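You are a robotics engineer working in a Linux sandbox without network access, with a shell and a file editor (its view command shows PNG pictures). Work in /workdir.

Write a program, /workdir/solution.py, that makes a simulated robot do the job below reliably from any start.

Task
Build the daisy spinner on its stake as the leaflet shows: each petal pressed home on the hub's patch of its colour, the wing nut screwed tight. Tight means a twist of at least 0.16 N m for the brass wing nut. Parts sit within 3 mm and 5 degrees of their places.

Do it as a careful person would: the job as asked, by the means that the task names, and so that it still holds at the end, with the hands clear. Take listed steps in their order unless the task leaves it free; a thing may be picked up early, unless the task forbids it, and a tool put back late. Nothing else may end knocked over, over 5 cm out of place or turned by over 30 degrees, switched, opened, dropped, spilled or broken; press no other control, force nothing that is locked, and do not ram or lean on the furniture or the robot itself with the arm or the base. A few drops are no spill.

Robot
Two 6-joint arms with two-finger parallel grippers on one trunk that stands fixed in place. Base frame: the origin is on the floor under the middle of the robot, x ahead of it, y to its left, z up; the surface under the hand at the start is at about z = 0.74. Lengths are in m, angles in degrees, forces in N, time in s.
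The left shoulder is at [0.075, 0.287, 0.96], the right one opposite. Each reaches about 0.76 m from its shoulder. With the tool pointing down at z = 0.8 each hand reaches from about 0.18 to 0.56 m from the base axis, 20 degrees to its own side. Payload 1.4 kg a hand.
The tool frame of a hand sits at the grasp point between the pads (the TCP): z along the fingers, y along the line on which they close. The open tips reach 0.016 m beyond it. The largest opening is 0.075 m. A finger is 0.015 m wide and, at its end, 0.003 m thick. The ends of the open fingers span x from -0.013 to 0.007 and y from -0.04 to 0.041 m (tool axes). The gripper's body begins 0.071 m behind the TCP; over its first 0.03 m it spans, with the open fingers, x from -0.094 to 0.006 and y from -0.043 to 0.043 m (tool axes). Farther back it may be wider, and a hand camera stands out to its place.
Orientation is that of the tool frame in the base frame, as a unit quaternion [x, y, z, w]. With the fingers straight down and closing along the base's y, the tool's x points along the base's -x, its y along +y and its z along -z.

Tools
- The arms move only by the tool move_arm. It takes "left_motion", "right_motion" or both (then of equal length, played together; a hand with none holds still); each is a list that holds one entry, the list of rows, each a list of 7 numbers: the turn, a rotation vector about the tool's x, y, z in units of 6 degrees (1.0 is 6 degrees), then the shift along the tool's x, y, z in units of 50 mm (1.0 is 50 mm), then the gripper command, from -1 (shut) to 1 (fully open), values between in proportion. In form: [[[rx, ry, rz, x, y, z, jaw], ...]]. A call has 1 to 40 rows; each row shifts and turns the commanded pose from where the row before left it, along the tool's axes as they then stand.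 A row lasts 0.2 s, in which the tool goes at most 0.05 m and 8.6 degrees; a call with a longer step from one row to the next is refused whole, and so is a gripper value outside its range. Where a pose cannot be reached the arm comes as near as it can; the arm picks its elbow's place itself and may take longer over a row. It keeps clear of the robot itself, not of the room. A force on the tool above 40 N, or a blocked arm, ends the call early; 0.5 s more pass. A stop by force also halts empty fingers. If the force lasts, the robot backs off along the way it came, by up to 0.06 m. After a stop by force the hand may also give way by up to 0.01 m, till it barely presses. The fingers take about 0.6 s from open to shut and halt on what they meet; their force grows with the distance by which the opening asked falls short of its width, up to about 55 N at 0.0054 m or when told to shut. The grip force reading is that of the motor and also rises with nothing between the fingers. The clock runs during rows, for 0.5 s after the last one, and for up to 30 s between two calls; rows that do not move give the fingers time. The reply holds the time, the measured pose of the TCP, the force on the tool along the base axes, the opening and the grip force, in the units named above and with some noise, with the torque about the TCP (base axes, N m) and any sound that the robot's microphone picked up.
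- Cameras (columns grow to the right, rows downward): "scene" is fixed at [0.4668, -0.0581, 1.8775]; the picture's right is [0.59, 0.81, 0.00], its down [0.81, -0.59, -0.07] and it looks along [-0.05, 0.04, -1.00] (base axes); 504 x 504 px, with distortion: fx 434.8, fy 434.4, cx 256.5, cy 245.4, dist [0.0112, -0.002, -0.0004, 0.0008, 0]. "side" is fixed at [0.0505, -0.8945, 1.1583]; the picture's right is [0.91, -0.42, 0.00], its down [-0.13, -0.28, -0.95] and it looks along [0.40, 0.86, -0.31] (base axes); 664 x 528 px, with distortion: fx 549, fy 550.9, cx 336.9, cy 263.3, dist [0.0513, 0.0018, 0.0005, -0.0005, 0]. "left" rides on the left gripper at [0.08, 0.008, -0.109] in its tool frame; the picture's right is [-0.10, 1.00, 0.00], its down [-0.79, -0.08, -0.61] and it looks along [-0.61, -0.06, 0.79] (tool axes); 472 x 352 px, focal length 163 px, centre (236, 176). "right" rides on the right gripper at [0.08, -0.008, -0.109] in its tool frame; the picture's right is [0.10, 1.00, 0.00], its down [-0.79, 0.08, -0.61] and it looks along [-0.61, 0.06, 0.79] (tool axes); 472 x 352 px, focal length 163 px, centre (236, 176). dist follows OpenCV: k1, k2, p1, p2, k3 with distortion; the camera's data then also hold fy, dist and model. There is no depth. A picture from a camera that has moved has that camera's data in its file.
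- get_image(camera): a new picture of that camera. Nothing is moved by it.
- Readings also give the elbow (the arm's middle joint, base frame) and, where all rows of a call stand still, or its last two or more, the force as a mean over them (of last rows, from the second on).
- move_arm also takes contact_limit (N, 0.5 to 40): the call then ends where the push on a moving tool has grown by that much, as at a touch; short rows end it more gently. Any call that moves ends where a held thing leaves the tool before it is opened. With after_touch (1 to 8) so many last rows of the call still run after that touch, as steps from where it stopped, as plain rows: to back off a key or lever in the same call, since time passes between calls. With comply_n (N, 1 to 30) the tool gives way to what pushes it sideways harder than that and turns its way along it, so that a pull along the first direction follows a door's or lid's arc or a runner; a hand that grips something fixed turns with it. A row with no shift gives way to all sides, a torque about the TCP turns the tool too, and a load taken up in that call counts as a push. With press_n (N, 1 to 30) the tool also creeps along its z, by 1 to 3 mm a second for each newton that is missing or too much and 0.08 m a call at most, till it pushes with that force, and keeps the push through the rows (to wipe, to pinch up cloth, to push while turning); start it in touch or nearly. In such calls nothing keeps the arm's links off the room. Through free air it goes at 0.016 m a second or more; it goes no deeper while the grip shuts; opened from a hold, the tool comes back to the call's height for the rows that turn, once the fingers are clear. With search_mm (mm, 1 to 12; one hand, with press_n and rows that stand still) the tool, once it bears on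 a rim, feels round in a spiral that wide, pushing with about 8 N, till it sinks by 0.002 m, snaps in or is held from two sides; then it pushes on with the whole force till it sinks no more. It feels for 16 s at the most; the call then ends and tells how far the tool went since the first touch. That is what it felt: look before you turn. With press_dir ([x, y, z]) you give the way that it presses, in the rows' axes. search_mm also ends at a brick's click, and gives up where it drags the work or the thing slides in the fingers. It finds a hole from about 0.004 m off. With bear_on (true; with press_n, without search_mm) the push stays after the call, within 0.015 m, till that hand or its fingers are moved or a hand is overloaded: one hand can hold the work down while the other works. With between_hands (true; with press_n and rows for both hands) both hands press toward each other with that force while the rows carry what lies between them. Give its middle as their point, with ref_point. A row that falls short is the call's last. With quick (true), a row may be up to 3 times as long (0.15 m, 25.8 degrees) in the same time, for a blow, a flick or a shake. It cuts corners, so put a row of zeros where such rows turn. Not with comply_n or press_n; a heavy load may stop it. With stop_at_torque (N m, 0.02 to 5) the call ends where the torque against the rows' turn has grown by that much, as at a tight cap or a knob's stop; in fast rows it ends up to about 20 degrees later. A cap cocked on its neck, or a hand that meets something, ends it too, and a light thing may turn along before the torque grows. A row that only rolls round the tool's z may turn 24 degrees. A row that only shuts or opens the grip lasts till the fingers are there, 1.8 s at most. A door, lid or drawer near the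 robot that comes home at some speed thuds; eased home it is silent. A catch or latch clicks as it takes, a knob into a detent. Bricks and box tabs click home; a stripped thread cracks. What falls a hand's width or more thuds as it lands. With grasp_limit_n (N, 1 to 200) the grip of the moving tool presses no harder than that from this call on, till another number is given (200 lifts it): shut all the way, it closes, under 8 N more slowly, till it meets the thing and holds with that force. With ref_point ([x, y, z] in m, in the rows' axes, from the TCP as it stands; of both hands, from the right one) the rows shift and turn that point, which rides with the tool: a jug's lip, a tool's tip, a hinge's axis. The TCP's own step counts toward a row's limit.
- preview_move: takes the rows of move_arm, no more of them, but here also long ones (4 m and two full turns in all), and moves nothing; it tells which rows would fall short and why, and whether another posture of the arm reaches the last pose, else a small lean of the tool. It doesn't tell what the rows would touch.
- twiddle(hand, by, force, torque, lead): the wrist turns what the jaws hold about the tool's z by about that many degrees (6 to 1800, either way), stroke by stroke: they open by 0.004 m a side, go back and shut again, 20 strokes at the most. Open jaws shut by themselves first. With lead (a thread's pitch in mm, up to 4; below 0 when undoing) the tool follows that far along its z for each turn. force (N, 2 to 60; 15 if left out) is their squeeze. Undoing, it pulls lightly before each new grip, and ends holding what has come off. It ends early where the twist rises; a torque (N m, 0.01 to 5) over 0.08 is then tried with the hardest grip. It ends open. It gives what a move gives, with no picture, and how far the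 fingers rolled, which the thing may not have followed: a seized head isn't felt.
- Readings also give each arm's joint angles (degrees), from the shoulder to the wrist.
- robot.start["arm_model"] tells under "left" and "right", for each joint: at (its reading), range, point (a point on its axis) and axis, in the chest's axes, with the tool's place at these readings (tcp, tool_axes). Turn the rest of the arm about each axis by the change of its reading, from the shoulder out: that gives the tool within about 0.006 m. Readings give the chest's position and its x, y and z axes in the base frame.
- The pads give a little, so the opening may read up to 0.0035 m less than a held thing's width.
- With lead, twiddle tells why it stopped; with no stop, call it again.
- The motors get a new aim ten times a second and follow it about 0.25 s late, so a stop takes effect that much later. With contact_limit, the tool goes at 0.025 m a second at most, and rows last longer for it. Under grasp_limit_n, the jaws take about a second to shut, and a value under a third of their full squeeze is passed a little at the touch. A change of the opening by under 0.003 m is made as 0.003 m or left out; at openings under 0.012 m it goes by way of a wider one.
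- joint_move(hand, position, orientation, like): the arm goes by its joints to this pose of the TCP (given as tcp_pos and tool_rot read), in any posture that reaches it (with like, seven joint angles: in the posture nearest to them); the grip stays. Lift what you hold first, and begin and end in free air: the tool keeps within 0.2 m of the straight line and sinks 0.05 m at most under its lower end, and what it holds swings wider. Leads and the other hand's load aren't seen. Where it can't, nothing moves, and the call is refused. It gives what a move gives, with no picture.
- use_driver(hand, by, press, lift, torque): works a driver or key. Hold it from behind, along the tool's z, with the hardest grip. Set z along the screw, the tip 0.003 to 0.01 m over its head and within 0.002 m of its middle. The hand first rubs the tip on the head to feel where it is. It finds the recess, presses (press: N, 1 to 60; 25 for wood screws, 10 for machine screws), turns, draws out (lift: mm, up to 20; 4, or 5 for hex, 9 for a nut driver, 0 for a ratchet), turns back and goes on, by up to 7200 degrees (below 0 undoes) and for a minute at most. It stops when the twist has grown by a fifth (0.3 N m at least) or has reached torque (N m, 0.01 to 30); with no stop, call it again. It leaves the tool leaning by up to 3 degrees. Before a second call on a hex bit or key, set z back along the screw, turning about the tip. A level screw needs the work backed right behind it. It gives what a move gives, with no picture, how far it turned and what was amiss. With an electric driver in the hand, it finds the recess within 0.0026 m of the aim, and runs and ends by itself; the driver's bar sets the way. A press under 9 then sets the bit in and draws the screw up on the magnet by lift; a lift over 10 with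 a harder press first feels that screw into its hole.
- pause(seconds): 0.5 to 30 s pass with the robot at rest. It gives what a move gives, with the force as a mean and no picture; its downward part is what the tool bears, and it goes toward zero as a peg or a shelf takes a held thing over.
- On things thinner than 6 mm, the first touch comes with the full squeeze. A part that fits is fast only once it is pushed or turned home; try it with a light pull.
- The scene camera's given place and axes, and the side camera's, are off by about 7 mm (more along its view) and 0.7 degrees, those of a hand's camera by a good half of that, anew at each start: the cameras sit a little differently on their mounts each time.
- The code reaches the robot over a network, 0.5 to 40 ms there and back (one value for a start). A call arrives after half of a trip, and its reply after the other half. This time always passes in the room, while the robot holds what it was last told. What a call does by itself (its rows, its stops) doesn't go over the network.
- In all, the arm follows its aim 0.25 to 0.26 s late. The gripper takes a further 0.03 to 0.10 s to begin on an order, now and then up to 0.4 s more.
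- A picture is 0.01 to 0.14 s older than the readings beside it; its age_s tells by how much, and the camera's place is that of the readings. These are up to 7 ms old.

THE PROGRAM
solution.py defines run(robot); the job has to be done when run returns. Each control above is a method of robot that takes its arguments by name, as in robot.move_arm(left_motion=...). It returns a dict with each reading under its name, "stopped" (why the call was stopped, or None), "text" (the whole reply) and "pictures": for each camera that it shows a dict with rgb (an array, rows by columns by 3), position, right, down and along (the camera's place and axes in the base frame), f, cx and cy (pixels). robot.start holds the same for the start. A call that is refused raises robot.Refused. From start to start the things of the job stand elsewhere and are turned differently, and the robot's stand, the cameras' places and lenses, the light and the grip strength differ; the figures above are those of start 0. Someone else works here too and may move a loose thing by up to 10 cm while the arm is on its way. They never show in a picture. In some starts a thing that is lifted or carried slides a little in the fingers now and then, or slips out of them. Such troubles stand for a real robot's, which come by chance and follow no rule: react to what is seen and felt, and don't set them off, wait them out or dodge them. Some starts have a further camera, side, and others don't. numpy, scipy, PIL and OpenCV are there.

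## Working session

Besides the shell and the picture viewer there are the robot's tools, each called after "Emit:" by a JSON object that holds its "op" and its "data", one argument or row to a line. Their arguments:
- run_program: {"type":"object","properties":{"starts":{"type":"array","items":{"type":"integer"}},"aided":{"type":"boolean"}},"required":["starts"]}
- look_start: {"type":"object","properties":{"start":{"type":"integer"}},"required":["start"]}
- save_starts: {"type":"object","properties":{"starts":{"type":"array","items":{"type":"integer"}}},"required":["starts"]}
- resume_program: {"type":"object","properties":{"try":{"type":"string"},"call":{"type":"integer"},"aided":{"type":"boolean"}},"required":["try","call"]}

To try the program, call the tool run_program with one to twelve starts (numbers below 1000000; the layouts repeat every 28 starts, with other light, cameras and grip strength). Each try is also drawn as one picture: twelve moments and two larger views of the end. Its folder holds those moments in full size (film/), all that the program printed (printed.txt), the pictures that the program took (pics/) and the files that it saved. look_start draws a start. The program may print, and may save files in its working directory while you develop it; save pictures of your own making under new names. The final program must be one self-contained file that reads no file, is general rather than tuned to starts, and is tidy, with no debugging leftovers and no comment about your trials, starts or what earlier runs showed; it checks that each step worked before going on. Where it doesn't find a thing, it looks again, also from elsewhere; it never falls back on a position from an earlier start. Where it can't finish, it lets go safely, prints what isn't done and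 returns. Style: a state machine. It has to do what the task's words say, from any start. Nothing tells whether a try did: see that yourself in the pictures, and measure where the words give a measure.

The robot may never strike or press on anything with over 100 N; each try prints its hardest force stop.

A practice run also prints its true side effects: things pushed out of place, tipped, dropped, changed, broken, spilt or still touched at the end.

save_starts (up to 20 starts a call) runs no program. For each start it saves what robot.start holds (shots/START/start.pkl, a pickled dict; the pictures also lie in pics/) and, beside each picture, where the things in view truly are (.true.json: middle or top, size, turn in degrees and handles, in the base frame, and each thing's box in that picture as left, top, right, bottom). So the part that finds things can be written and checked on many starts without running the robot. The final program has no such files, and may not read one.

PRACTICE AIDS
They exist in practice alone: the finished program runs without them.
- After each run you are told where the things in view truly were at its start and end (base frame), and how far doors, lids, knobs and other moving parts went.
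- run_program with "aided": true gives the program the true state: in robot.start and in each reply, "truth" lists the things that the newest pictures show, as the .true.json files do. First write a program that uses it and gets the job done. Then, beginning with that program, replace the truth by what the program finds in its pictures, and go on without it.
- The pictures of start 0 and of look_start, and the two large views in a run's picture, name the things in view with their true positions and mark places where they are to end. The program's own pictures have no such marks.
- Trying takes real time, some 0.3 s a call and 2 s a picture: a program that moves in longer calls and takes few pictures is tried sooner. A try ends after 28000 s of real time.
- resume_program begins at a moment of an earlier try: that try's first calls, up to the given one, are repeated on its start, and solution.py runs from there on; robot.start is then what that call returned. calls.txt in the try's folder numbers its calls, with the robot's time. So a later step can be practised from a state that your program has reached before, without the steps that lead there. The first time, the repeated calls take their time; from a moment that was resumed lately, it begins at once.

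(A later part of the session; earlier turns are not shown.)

Emit:
{"op": "resume_program", "data": {
  "try": "024_start1",
  "call": 273,
  "aided": true
}}

```text
start 1: the program ran to its end; ended at 535 s after 117 calls; force stops 0; side effects: ds nut is still touched; picture: runs/027_start1/film.png
truly, at the start (base frame, m): spinner hub middle [0.305, 0.17, 0.752], turned -129.0 degrees; daisy centre middle [0.557, -0.079, 0.748], turned 40.0 degrees; red petal middle [0.498, -0.153, 0.749], turned -162.0 degrees; orange petal middle [0.428, 0.317, 0.771], turned 30.0 degrees; yellow petal middle [0.267, -0.277, 0.748], turned -82.0 degrees; green petal middle [0.224, 0.346, 0.748], turned 52.0 degrees; blue petal middle [0.381, -0.054, 0.748], turned 83.0 degrees; purple petal middle [0.427, 0.143, 0.748], turned -10.0 degrees; brass wing nut middle [0.28, -0.118, 0.748], turned -73.0 degrees; spinner stake middle [0.358, 0.05, 0.787], turned -90.0 degrees; right petal rack middle [0.427, -0.229, 0.754], turned -99.0 degrees; left petal rack middle [0.365, 0.309, 0.754], turned 90.0 degrees; daisy spinner leaflet middle [0.724, 0.12, 0.873], turned -93.0 degrees
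truly, at the end (base frame, m): spinner hub middle [0.475, 0.05, 0.788], turned 69.0 degrees; daisy centre middle [0.475, 0.05, 0.808], turned 54.0 degrees; red petal middle [0.498, -0.153, 0.749], turned -162.0 degrees; orange petal middle [0.427, 0.11, 0.792], turned 71.0 degrees; yellow petal middle [0.267, -0.277, 0.748], turned -82.0 degrees; green petal middle [0.224, 0.346, 0.748], turned 52.0 degrees; blue petal middle [0.381, -0.054, 0.748], turned 83.0 degrees; purple petal middle [0.427, 0.143, 0.748], turned -10.0 degrees; brass wing nut middle [0.475, 0.05, 0.834], turned -162.0 degrees; spinner stake middle [0.358, 0.05, 0.788], turned -90.0 degrees; daisy spinner leaflet middle [0.724, 0.12, 0.873], turned -93.0 degrees; left petal rack middle [0.364, 0.309, 0.754], turned 89.0 degrees; right petal rack middle [0.427, -0.229, 0.754], turned -99.0 degrees
1 z 81.1 [-4.33 -2.65  2.71]
TRUTH  [([0.475, 0.05, 0.833], -161.0, 0), ([0.358, 0.05, 0.788], -90.0, 0), ([0.475, 0.05, 0.808], 55.0, 2)] F [-2.8  2.  -0.7] M [ 0.02 -0.04  0.02]
7 0 -110..-110 d -0.3 w 15.1 15.1 wings -162 z 81.1 [ 0.27 -0.64  2.23]
TRUTH  [([0.475, 0.05, 0.834], -162.0, 0), ([0.358, 0.05, 0.788], -90.0, 0), ([0.475, 0.05, 0.808], 55.0, 3)] F [ 1.5 -1.6  0.7] M [0.04 0.02 0.02]
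8 0 -111..-51 d -0.4 w 15.1 15.1 wings -102 z 81.3 [ 1.61 -2.67 -0.22]
TRUTH  [([0.475, 0.051, 0.834], -101.0, 0), ([0.358, 0.05, 0.788], -90.0, 0), ([0.475, 0.051, 0.808], 55.0, 2)] F [ 2.1 -1.  -1.9] M [ 0.   -0.06 -0.08]
9 0 -50..-110 d 0.2 w 15.1 15.1 wings -161 z 81.1 [-2.34 -2.3   4.01]
TRUTH  [([0.476, 0.05, 0.834], -162.0, 0), ([0.358, 0.05, 0.788], -90.0, 0), ([0.476, 0.05, 0.808], 55.0, 2)] F [-2.6  0.9  1.2] M [-0.03 -0.05  0.06]
10 0 -111..-110 d -1.5 w 15.1 15.1 wings -161 z 81.1 [-0.77 -0.94  3.65]
TRUTH  [([0.475, 0.05, 0.833], -161.0, 0), ([0.358, 0.05, 0.788], -90.0, 0), ([0.475, 0.05, 0.808], 55.0, 2)] F [ 2.3 -1.   4.5] M [0.07 0.05 0.  ]
11 0 -110..-50 d -0.2 w 15.1 15.1 wings -102 z 81.3 [ 1.46 -0.58  4.16]
TRUTH  [([0.475, 0.05, 0.834], -103.0, 0), ([0.358, 0.05, 0.787], -90.0, 0), ([0.475, 0.05, 0.808], 55.0, 2)] F [ 1.4 -1.1  1. ] M [ 0.05  0.12 -0.03]
12 0 -51..-110 d -0.9 w 15.1 15.1 wings -161 z 81.1 [-4.04 -3.09  3.61]
TRUTH  [([0.475, 0.05, 0.834], -162.0, 0), ([0.358, 0.05, 0.788], -90.0, 0), ([0.475, 0.05, 0.808], 55.0, 2)] F [-1.3  0.1  0.7] M [0.03 0.1  0.04]
13 0 -110..-110 d -0.6 w 15.1 15.1 wings -161 z 81.1 [ 0.05  1.17 -0.71]
TRUTH  [([0.475, 0.051, 0.834], -162.0, 0), ([0.358, 0.05, 0.788], -90.0, 0), ([0.475, 0.051, 0.808], 55.0, 2)] F [-1.1  0.7 -0.2] M [ 0.02 -0.08 -0.01]
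14 0 -111..-50 d -0.7 w 15.1 15.1 wings -102 z 81.3 [ 1.82 -1.56  4.99]
TRUTH  [([0.475, 0.05, 0.834], -103.0, 1), ([0.358, 0.05, 0.788], -90.0, 1), ([0.475, 0.05, 0.808], 55.0, 3)] F [1.5 0.2 0.7] M [ 0.02  0.1  -0.02]
15 0 -52..-110 d -1.7 w 15.1 15.1 wings -162 z 81.1 [-2.96 -2.41  3.01]
TRUTH  [([0.475, 0.05, 0.834], -162.0, 0), ([0.358, 0.05, 0.788], -90.0, 0), ([0.475, 0.05, 0.808], 54.0, 2)] F [-2.2  1.   0. ] M [0.   0.01 0.03]
the left arm was stopped: stopped in row 2 (left hand): the torque grew by the amount asked; the commanded pose is now the measured one
TRUTH stopped [([0.475, 0.05, 0.834], -162.0, 0), ([0.358, 0.05, 0.788], -90.0, 0), ([0.475, 0.05, 0.808], 54.0, 2)] F [-1.7 -0.1  1. ] M [0.03 0.06 0.03]
CHECKPOINT nutstop 027_start1 390
```

```bash
cd /workdir && cut -c1-420 runs/027_start1/printed.txt | head -32
```

```text
0 0 100..-110 d -2.2 w 15.8 15.8 wings 29 z 83.0 [-3.26 -2.31  1.5 ]
TRUTH  [([0.472, 0.05, 0.835], 28.0, 0), ([0.354, 0.05, 0.788], -90.0, 0), ([0.472, 0.05, 0.808], 55.0, 2)] F [-0.6  0.7 -0.2] M [-0.01  0.02  0.03]
1 0 79..-110 d -0.7 w 15.1 15.1 wings -161 z 82.3 [-4.78 -2.97  1.61]
TRUTH  [([0.473, 0.05, 0.835], -162.0, 0), ([0.356, 0.05, 0.788], -90.0, 0), ([0.473, 0.05, 0.808], 56.0, 2)] F [-1.9  1.1  0.5] M [-0.06  0.08  0.05]
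2 0 40..-50 d -0.8 w 15.8 15.1 wings 109 z 82.0 [-0.27 -1.22  1.78]
TRUTH  [([0.475, 0.05, 0.834], 119.0, 0), ([0.357, 0.05, 0.788], -90.0, 0), ([0.475, 0.05, 0.808], 55.0, 2)] F [-3.1 -0.1  0.2] M [-0.01 -0.05  0.06]
3 1 59..-110 d 8.5 w 45.0 45.0 wings -51 z 81.4 [-3.2  -2.29  1.03]
TRUTH  [([0.475, 0.05, 0.834], -50.0, 0), ([0.358, 0.05, 0.788], -90.0, 0), ([0.475, 0.05, 0.808], 55.0, 2)] F [-1.2  0.3 -0.8] M [-0.02 -0.04  0.07]
4 0 0..-110 d 1.4 w 15.1 15.1 wings -160 z 81.0 [-3.35 -1.6   1.67]
TRUTH  [([0.475, 0.051, 0.834], -161.0, 0), ([0.357, 0.051, 0.788], -90.0, 0), ([0.475, 0.051, 0.808], 55.0, 2)] F [-0.9  0.5 -0.1] M [0.01 0.09 0.03]
5 0 -114..-50 d -5.8 w 15.5 15.1 wings -101 z 81.3 [0.66 0.68 0.83]
TRUTH  [([0.475, 0.051, 0.834], -102.0, 1), ([0.357, 0.05, 0.788], -90.0, 1), ([0.475, 0.051, 0.808], 55.0, 3)] F [ 1.6 -0.8  0.4] M [ 0.01 -0.02  0.01]
6 0 -51..-110 d -1.0 w 15.1 15.1 wings -161 z 81.1 [-4.33 -2.65  2.71]
TRUTH  [([0.475, 0.05, 0.833], -161.0, 0), ([0.358, 0.05, 0.788], -90.0, 0), ([0.475, 0.05, 0.808], 55.0, 2)] F [-2.8  2.  -0.7] M [ 0.02 -0.04  0.02]
7 0 -110..-110 d -0.3 w 15.1 15.1 wings -162 z 81.1 [ 0.27 -0.64  2.23]
TRUTH  [([0.475, 0.05, 0.834], -162.0, 0), ([0.358, 0.05, 0.788], -90.0, 0), ([0.475, 0.05, 0.808], 55.0, 3)] F [ 1.5 -1.6  0.7] M [0.04 0.02 0.02]
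8 0 -111..-51 d -0.4 w 15.1 15.1 wings -102 z 81.3 [ 1.61 -2.67 -0.22]
TRUTH  [([0.475, 0.051, 0.834], -101.0, 0), ([0.358, 0.05, 0.788], -90.0, 0), ([0.475, 0.051, 0.808], 55.0, 2)] F [ 2.1 -1.  -1.9] M [ 0.   -0.06 -0.08]
9 0 -50..-110 d 0.2 w 15.1 15.1 wings -161 z 81.1 [-2.34 -2.3   4.01]
TRUTH  [([0.476, 0.05, 0.834], -162.0, 0), ([0.358, 0.05, 0.788], -90.0, 0), ([0.476, 0.05, 0.808], 55.0, 2)] F [-2.6  0.9  1.2] M [-0.03 -0.05  0.06]
10 0 -111..-110 d -1.5 w 15.1 15.1 wings -161 z 81.1 [-0.77 -0.94  3.65]
TRUTH  [([0.475, 0.05, 0.833], -161.0, 0), ([0.358, 0.05, 0.788], -90.0, 0), ([0.475, 0.05, 0.808], 55.0, 2)] F [ 2.3 -1.   4.5] M [0.07 0.05 0.  ]
11 0 -110..-50 d -0.2 w 15.1 15.1 wings -102 z 81.3 [ 1.46 -0.58  4.16]
TRUTH  [([0.475, 0.05, 0.834], -103.0, 0), ([0.358, 0.05, 0.787], -90.0, 0), ([0.475, 0.05, 0.808], 55.0, 2)] F [ 1.4 -1.1  1. ] M [ 0.05  0.12 -0.03]
12 0 -51..-110 d -0.9 w 15.1 15.1 wings -161 z 81.1 [-4.04 -3.09  3.61]
TRUTH  [([0.475, 0.05, 0.834], -162.0, 0), ([0.358, 0.05, 0.788], -90.0, 0), ([0.475, 0.05, 0.808], 55.0, 2)] F [-1.3  0.1  0.7] M [0.03 0.1  0.04]
13 0 -110..-110 d -0.6 w 15.1 15.1 wings -161 z 81.1 [ 0.05  1.17 -0.71]
TRUTH  [([0.475, 0.051, 0.834], -162.0, 0), ([0.358, 0.05, 0.788], -90.0, 0), ([0.475, 0.051, 0.808], 55.0, 2)] F [-1.1  0.7 -0.2] M [ 0.02 -0.08 -0.01]
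14 0 -111..-50 d -0.7 w 15.1 15.1 wings -102 z 81.3 [ 1.82 -1.56  4.99]
TRUTH  [([0.475, 0.05, 0.834], -103.0, 1), ([0.358, 0.05, 0.788], -90.0, 1), ([0.475, 0.05, 0.808], 55.0, 3)] F [1.5 0.2 0.7] M [ 0.02  0.1  -0.02]
15 0 -52..-110 d -1.7 w 15.1 15.1 wings -162 z 81.1 [-2.96 -2.41  3.01]
TRUTH  [([0.475, 0.05, 0.834], -162.0, 0), ([0.358, 0.05, 0.788], -90.0, 0), ([0.475, 0.05, 0.808], 54.0, 2)] F [-2.2  1.   0. ] M [0.   0.01 0.03]
```

```bash
cd /workdir && ls -la . src dev && wc -l src/*.py dev/*.py
```

```text
.:
total 48
drwxr-xr-x  9 agent agent 4096 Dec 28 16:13 .
drwxr-xr-x 22 root  root  4096 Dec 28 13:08 ..
drwxr-xr-x  2 agent agent 4096 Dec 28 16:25 dev
drwxr-xr-x  2 agent agent 4096 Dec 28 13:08 pics
drwxr-xr-x 32 agent agent 4096 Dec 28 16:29 runs
drwxr-xr-x 42 agent agent 4096 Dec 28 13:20 shots
-rw-r--r--  1 agent agent 2408 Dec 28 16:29 solution.py
drwxr-xr-x  2 agent agent 4096 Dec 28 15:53 src
drwxr-xr-x  3 agent agent 4096 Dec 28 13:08 start0
drwxr-xr-x  2 agent agent 4096 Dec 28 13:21 view

dev:
total 540
drwxr-xr-x 2 agent agent  4096 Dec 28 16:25 .
drwxr-xr-x 9 agent agent  4096 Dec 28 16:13 ..
-rw-r--r-- 1 agent agent  9624 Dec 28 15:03 ba.py
-rw-r--r-- 1 agent agent  2232 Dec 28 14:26 c1.py
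-rw-r--r-- 1 agent agent  2202 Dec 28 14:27 c2.py
-rw-r--r-- 1 agent agent  1807 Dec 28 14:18 calerr.py
-rw-r--r-- 1 agent agent   414 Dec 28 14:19 calerr2.py
-rw-r--r-- 1 agent agent  2772 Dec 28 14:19 calerr3.py
-rw-r--r-- 1 agent agent  2838 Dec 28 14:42 calfinger.py
-rw-r--r-- 1 agent agent  1322 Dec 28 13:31 calhub.py
-rw-r--r-- 1 agent agent  3190 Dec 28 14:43 calnut.py
-rw-r--r-- 1 agent agent  3116 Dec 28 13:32 calpetal.py
-rw-r--r-- 1 agent agent 21901 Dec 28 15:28 ck_centre.pkl
-rw-r--r-- 1 agent agent 21524 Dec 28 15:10 ck_hub.pkl
-rw-r--r-- 1 agent agent 24693 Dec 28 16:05 ck_nutheld.pkl
-rw-r--r-- 1 agent agent 25430 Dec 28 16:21 ck_nutnear.pkl
-rw-r--r-- 1 agent agent 25105 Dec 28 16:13 ck_nuton.pkl
-rw-r--r-- 1 agent agent 25076 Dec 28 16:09 ck_nutover.pkl
-rw-r--r-- 1 agent agent 25428 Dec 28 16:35 ck_nutstop.pkl
-rw-r--r-- 1 agent agent 21734 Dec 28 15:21 ck_over_orange.pkl
-rw-r--r-- 1 agent agent 21564 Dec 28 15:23 ck_p1.pkl
-rw-r--r-- 1 agent agent  2208 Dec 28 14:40 colstat.py
-rw-r--r-- 1 agent agent   550 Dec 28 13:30 crops.py
-rw-r--r-- 1 agent agent 42171 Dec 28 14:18 err.pkl
-rw-r--r-- 1 agent agent   679 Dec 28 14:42 finger.pkl
-rw-r--r-- 1 agent agent  7039 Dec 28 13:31 fit0.py
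-rw-r--r-- 1 agent agent  1243 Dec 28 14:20 fric.py
-rw-r--r-- 1 agent agent  2339 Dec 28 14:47 h.py
-rw-r--r-- 1 agent agent  1338 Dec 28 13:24 kin0.py
-rw-r--r-- 1 agent agent  3333 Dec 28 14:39 lib.py
-rw-r--r-- 1 agent agent   767 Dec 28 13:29 mont.py
-rw-r--r-- 1 agent agent  2469 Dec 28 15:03 par.pkl
-rw-r--r-- 1 agent agent  2455 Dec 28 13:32 petal.pkl
-rw-r--r-- 1 agent agent 10594 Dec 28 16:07 ph.py
-rw-r--r-- 1 agent agent  1285 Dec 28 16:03 ph2.py
-rw-r--r-- 1 agent agent  3715 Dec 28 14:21 probe.py
-rw-r--r-- 1 agent agent  2142 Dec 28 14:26 shapes.py
-rw-r--r-- 1 agent agent   684 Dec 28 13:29 showlog.py
-rw-r--r-- 1 agent agent   924 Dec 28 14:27 stake.pkl
-rw-r--r-- 1 agent agent   867 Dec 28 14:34 stiff.py
-rw-r--r-- 1 agent agent   715 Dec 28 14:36 stiff2.py
-rw-r--r-- 1 agent agent   762 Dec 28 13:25 t1.py
-rw-r--r-- 1 agent agent   714 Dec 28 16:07 t2.py
-rw-r--r-- 1 agent agent   426 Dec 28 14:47 t_mount.py
-rw-r--r-- 1 agent agent  2021 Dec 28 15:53 t_plan.py
-rw-r--r-- 1 agent agent  1324 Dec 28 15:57 t_plan2.py
-rw-r--r-- 1 agent agent  2324 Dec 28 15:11 test_hub.py
-rw-r--r-- 1 agent agent   437 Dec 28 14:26 th1.pkl
-rw-r--r-- 1 agent agent 85623 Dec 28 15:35 truths.pkl
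-rw-r--r-- 1 agent agent   608 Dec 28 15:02 vk.py

src:
total 80
drwxr-xr-x 2 agent agent  4096 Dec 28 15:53 .
drwxr-xr-x 9 agent agent  4096 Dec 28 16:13 ..
-rw-r--r-- 1 agent agent  2033 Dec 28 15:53 a_geom.py
-rw-r--r-- 1 agent agent  2810 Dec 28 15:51 b_kin.py
-rw-r--r-- 1 agent agent  6116 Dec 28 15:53 c_shape.py
-rw-r--r-- 1 agent agent  5323 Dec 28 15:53 d_things.py
-rw-r--r-- 1 agent agent 13074 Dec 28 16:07 e_vision.py
-rw-r--r-- 1 agent agent  8986 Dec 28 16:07 f_arm.py
-rw-r--r-- 1 agent agent 17061 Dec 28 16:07 g_plan.py
    96 src/a_geom.py
    66 src/b_kin.py
   118 src/c_shape.py
   121 src/d_things.py
   238 src/e_vision.py
   184 src/f_arm.py
   325 src/g_plan.py
   125 dev/ba.py
    30 dev/c1.py
    26 dev/c2.py
    30 dev/calerr.py
     5 dev/calerr2.py
    45 dev/calerr3.py
    38 dev/calfinger.py
    25 dev/calhub.py
    41 dev/calnut.py
    41 dev/calpetal.py
    25 dev/colstat.py
     9 dev/crops.py
   104 dev/fit0.py
    20 dev/fric.py
    32 dev/h.py
    29 dev/kin0.py
    42 dev/lib.py
    11 dev/mont.py
   144 dev/ph.py
    18 dev/ph2.py
    70 dev/probe.py
    38 dev/shapes.py
     8 dev/showlog.py
    17 dev/stiff.py
    11 dev/stiff2.py
    17 dev/t1.py
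     9 dev/t2.py
    10 dev/t_mount.py
    34 dev/t_plan.py
    17 dev/t_plan2.py
    33 dev/test_hub.py
     7 dev/vk.py
  2259 total
```

```bash
cd /workdir && cat src/a_geom.py src/b_kin.py src/c_shape.py
```

```text
import functools
import math
from dataclasses import dataclass

import cv2
import numpy as np
from scipy import ndimage
from scipy.spatial.transform import Rotation

# ---------------------------------------------------------------- geometry

MM = 0.001
DEG = math.pi / 180
X, Y, Z = np.eye(3)


def unit(v):
    v = np.asarray(v, float)
    return v / (np.linalg.norm(v, axis=-1, keepdims=True) + 1e-12)


def rot(vector):
    return cv2.Rodrigues(np.asarray(vector, float))[0]


def rotvec(R):
    return Rotation.from_matrix(R).as_rotvec()


def wrap(angle):
    return (angle + math.pi) % (2 * math.pi) - math.pi


def pose(R=None, p=(0, 0, 0)):
    T = np.eye(4)
    if R is not None:
        T[:3, :3] = R
    T[:3, 3] = p
    return T


def shift(x=0.0, y=0.0, z=0.0):
    return pose(None, (x, y, z))


def turn(axis, angle):
    return pose(rot(np.asarray(axis, float) * angle))


def inv(T):
    return pose(T[:3, :3].T, -T[:3, :3].T @ T[:3, 3])


def apply(T, points):
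    return np.asarray(points, float) @ T[:3, :3].T + T[:3, 3]


def twist(T):
    """A small pose as six numbers: rotation vector, then shift."""
    return np.r_[rotvec(T[:3, :3]), T[:3, 3]]


def untwist(v):
    return pose(rot(v[:3]), v[3:])


def between(A, B, s):
    R = A[:3, :3] @ rot(s * rotvec(A[:3, :3].T @ B[:3, :3]))
    return pose(R, (1 - s) * A[:3, 3] + s * B[:3, 3])


def gap(A, B):
    """Distance and angle between two poses."""
    return (float(np.linalg.norm(A[:3, 3] - B[:3, 3])),
            float(np.linalg.norm(rotvec(A[:3, :3].T @ B[:3, :3]))))


def angle_between(a, b):
    return math.acos(float(np.clip(unit(a) @ unit(b), -1, 1)))


def heading(v):
    return math.atan2(v[1], v[0])


def frame(z, x, p=(0, 0, 0)):
    """The pose at p with this z axis and its x axis as near to x as can be."""
    z = unit(z)
    x = unit(np.asarray(x, float) - z * (z @ x))
    return pose(np.column_stack([x, np.cross(z, x), z]), p)


def cross_matrix(v):
    return np.array([[0, -v[2], v[1]], [v[2], 0, -v[0]], [-v[1], v[0], 0]])


# -------------------------------------------------------------- kinematics
# Joints here: turret, shoulder, elbow, wrist pitch, wrist swing, roll; all
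# zero with the upper arm upright and the forearm and tool pointing ahead.

SIDES = {'left': 1, 'right': -1}
TURRET = np.array([0.06, 0.3, 0.96])
SHOULDER_OUT, UPPER_ARM, FOREARM, WRIST = 0.02, 0.264, (0.245, 0.06), 0.074
WRIST_TO_TCP = np.array([0.044, 0.0, 0.1663])
TOOL_AT_ZERO = np.array([[0.0, 0, 1], [0, 1, 0], [-1, 0, 0]])
LOW = np.radians([-145, -85, -66, -85, -80, -115])
HIGH = np.radians([145, 115, 82, 85, 80, 115])


def links(side, q):
    """Each joint's place and axis, and the tool's pose."""
    R = rot(Z * q[0])
    places = [TURRET * (1, SIDES[side], 1)]
    axes = [Z, R[:, 1], R[:, 1], R[:, 1]]
    places.append(places[-1] + R[:, 0] * SHOULDER_OUT)
    for angle, link in zip(q[1:4], ((0, 0, UPPER_ARM), (FOREARM[0], 0, FOREARM[1]), (WRIST, 0, 0))):
        R = R @ rot(Y * angle)
        places.append(places[-1] + R @ link)
    axes.append(R[:, 2])
    R = R @ rot(Z * q[4])
    axes.append(R[:, 0])
    places.append(places[-1])
    R = R @ rot(X * q[5]) @ TOOL_AT_ZERO
    return np.array(places), np.array(axes), pose(R, places[-1] + R @ WRIST_TO_TCP)


def forward(side, q):
    return links(side, q)[2]


def inverse(side, T):
    """The joints for one or many tool poses; not numbers where a pose is beyond the arm's length."""
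    w = T[..., :3, 3] - T[..., :3, :3] @ WRIST_TO_TCP - TURRET * (1, SIDES[side], 1)
    turret = np.arctan2(w[..., 1], w[..., 0])
    M = T[..., :3, :3] @ TOOL_AT_ZERO.T
    c, s = np.cos(turret)[..., None], np.sin(turret)[..., None]
    ahead, aside = c * M[..., 0, :] + s * M[..., 1, :], c * M[..., 1, :] - s * M[..., 0, :]
    swing = np.arcsin(np.clip(aside[..., 0], -1, 1))
    pitch = np.arctan2(-M[..., 2, 0], ahead[..., 0])
    roll = np.arctan2(-aside[..., 2], aside[..., 1])
    out = np.hypot(w[..., 0], w[..., 1]) - SHOULDER_OUT - WRIST * np.cos(pitch)
    up = w[..., 2] + WRIST * np.sin(pitch)
    fore = math.hypot(*FOREARM)
    c = (out * out + up * up - UPPER_ARM ** 2 - fore ** 2) / (2 * UPPER_ARM * fore)
    bend = np.arccos(np.where(abs(c) <= 1, c, np.nan))
    shoulder = np.arctan2(out, up) - np.arctan2(fore * np.sin(bend), UPPER_ARM + fore * c)
    elbow = bend - math.atan2(*FOREARM)
    return np.stack([turret, shoulder, elbow, wrap(pitch - shoulder - elbow), swing, roll], -1)


def room(q):
    """How far the joints are from their nearest limit."""
    return np.nan_to_num(np.minimum(q - LOW, HIGH - q).min(-1), nan=-1.0)


def jacobian(side, q):
    """Turn and shift of the tool, in its own axes, for a turn of each joint."""
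    places, axes, T = links(side, q)
    R = T[:3, :3]
    return np.vstack([(axes @ R).T, (np.cross(axes, T[:3, 3] - places) @ R).T])


# ------------------------------------------------------------------ shapes

def ring(radius, z, sides=24, at=(0, 0)):
    a = np.arange(sides) * 2 * math.pi / sides
    return np.column_stack([at[0] + radius * np.cos(a), at[1] + radius * np.sin(a), np.full(sides, z)])


def rectangle(x0, x1, y0, y1, z):
    return np.array([[x0, y0, z], [x1, y0, z], [x1, y1, z], [x0, y1, z]], float)


class Shape:
    """A thing made of convex pieces (given in mm), with points strung along its edges.

    A piece's paint names its colour; '' is any colour, and None means that
    its edges are not looked for.
    """

    def __init__(self):
        self.pieces, self.corners, self.lines, self.patches = [], [], [], []

    def loft(self, *sections, paint=None):
        """Pieces between polygons that follow each other."""
        walls = []
        for A, B in zip(sections, sections[1:]):
            both = np.vstack([A, B])
            A2, B2 = np.roll(A, -1, 0), np.roll(B, -1, 0)
            caps = [np.cross(Q - Q.mean(0), np.roll(Q, -1, 0) - Q.mean(0)).sum(0) for Q in (A, B)]
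            normals = unit(np.vstack([np.cross(B2 - A, B - A2), caps]))
            middles = np.vstack([(A + B + A2 + B2) / 4, A.mean(0), B.mean(0)])
            normals *= np.sign(np.sum(normals * (middles - both.mean(0)), 1))[:, None]
            self.pieces.append(np.column_stack([normals, (normals @ both.T).max(1) * MM]))
            self.corners.append(both * MM)
            self.patches.append((both * MM, paint))
            walls.append(normals)
        if paint is not None:
            count = len(sections[0])
            faces = [[walls[0][-2]] * count] + walls + [[walls[-1][-1]] * count]
            for k, Q in enumerate(sections):
                for i in range(count):
                    edges = [(Q[(i + 1) % count], faces[k + 1][i])]
                    edges += [(sections[k - 1][i], faces[k][(i - 1) % count])] if k else []
                    for end, face in edges:
                        self.lines.append((Q[i], end, faces[k][i], face, faces[k][i] + face, paint, False))
        return self

    def box(self, x0, x1, y0, y1, z0, z1, paint=None):
        return self.loft(rectangle(x0, x1, y0, y1, z0), rectangle(x0, x1, y0, y1, z1), paint=paint)

    def drum(self, radius, z0, z1, sides=24, at=(0, 0), paint=None):
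        return self.loft(ring(radius, z0, sides, at), ring(radius, z1, sides, at), paint=paint)

    def mark(self, polygon, paint='', normal=Z):
        """The outline of a patch or a hole on a face."""
        self.patches.append((polygon * MM, paint))
        for a, b in zip(polygon, np.roll(polygon, -1, 0)):
            self.lines.append((a, b, normal, normal, (a + b) / 2 - polygon.mean(0), paint, True))
        return self

    def done(self, spacing=1.5):
        self.planes = np.vstack(self.pieces)
        self.starts = np.cumsum([0] + [len(p) for p in self.pieces[:-1]])
        self.hull = np.vstack(self.corners)
        self.middle = (self.hull.min(0) + self.hull.max(0)) / 2
        self.radius = np.linalg.norm(self.hull - self.middle, axis=1).max()
        if self.lines:
            a, b, *rest = (np.array(column) for column in zip(*self.lines))
            counts = np.maximum(1, np.round(np.linalg.norm(b - a, axis=1) / spacing)).astype(int)
            line = np.repeat(np.arange(len(a)), counts)
            part = np.concatenate([(np.arange(k) + 0.5) / k for k in counts])[:, None]
            self.points, self.along = (a[line] + (b - a)[line] * part) * MM, unit(b - a)[line]
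            self.n1, self.n2, self.outward, self.paints, self.marked = (column[line] for column in rest)
            self.creased = np.sum(self.n1 * self.n2, 1) < 0.6
        return self

    def cloud(self, spacing):
        """Points spread over the shape's pieces, this many mm apart at the most."""
        points = []
        for corners in self.corners:
            A, B = np.split(corners, 2)
            for s in np.linspace(0, 1, 2 + int(np.linalg.norm(A - B, axis=1).max() / MM / spacing)):
                section = A + s * (B - A)
                for polygon in [section] + [section / 2 + section.mean(0) / 2] * (s in (0, 1)):
                    for a, b in zip(polygon, np.roll(polygon, -1, 0)):
                        points.append(np.linspace(a, b, 1 + int(np.linalg.norm(a - b) / MM / spacing), endpoint=False))
        points = np.vstack(points)
        return points[np.unique(np.round(points / (0.5 * spacing * MM)), axis=0, return_index=True)[1]]

    def distance(self, points):
        """How far points lie outside of the shape at least (below 0: inside)."""
        beyond = points @ self.planes[:, :3].T - self.planes[:, 3]
        return np.maximum.reduceat(beyond, self.starts, axis=1).min(1)

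    def hides(self, eye, points, grown=-0.05 * MM, skin=0.4 * MM):
        """Which points the shape hides from the eye."""
        rays = points - eye
        length = np.linalg.norm(rays, axis=1)
        rays /= length[:, None]
        hidden = np.zeros(len(points), bool)
        near = np.linalg.norm(np.cross(rays, self.middle - eye), axis=1) < self.radius + grown
        if near.any():
            slope = (rays[near] @ self.planes[:, :3].T).astype(np.float32) + np.float32(1e-12)
            at = (self.planes[:, 3] + grown - self.planes[:, :3] @ eye).astype(np.float32) / slope
            enter = np.maximum.reduceat(np.where(slope < 0, at, 0), self.starts, axis=1)
            leave = np.minimum.reduceat(np.where(slope > 0, at, 9), self.starts, axis=1)
            hidden[near] = ((enter < leave) & (enter < length[near, None] - skin)).any(1)
        return hidden

    def edges_seen(self, eye):
        """The edge points that show from the eye, and which of them bound a colour."""
        view = unit(eye - self.points)
        f1, f2 = np.sum(view * self.n1, 1), np.sum(view * self.n2, 1)
        outline = (f1 > 0) != (f2 > 0)
        k = np.flatnonzero(outline | ((f1 > 0.15) & (f2 > 0.15) & (self.creased | self.marked)))
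        k = k[~self.hides(eye, self.points[k])]
        return k, (outline | self.marked)[k] & (self.paints[k] != '')
```

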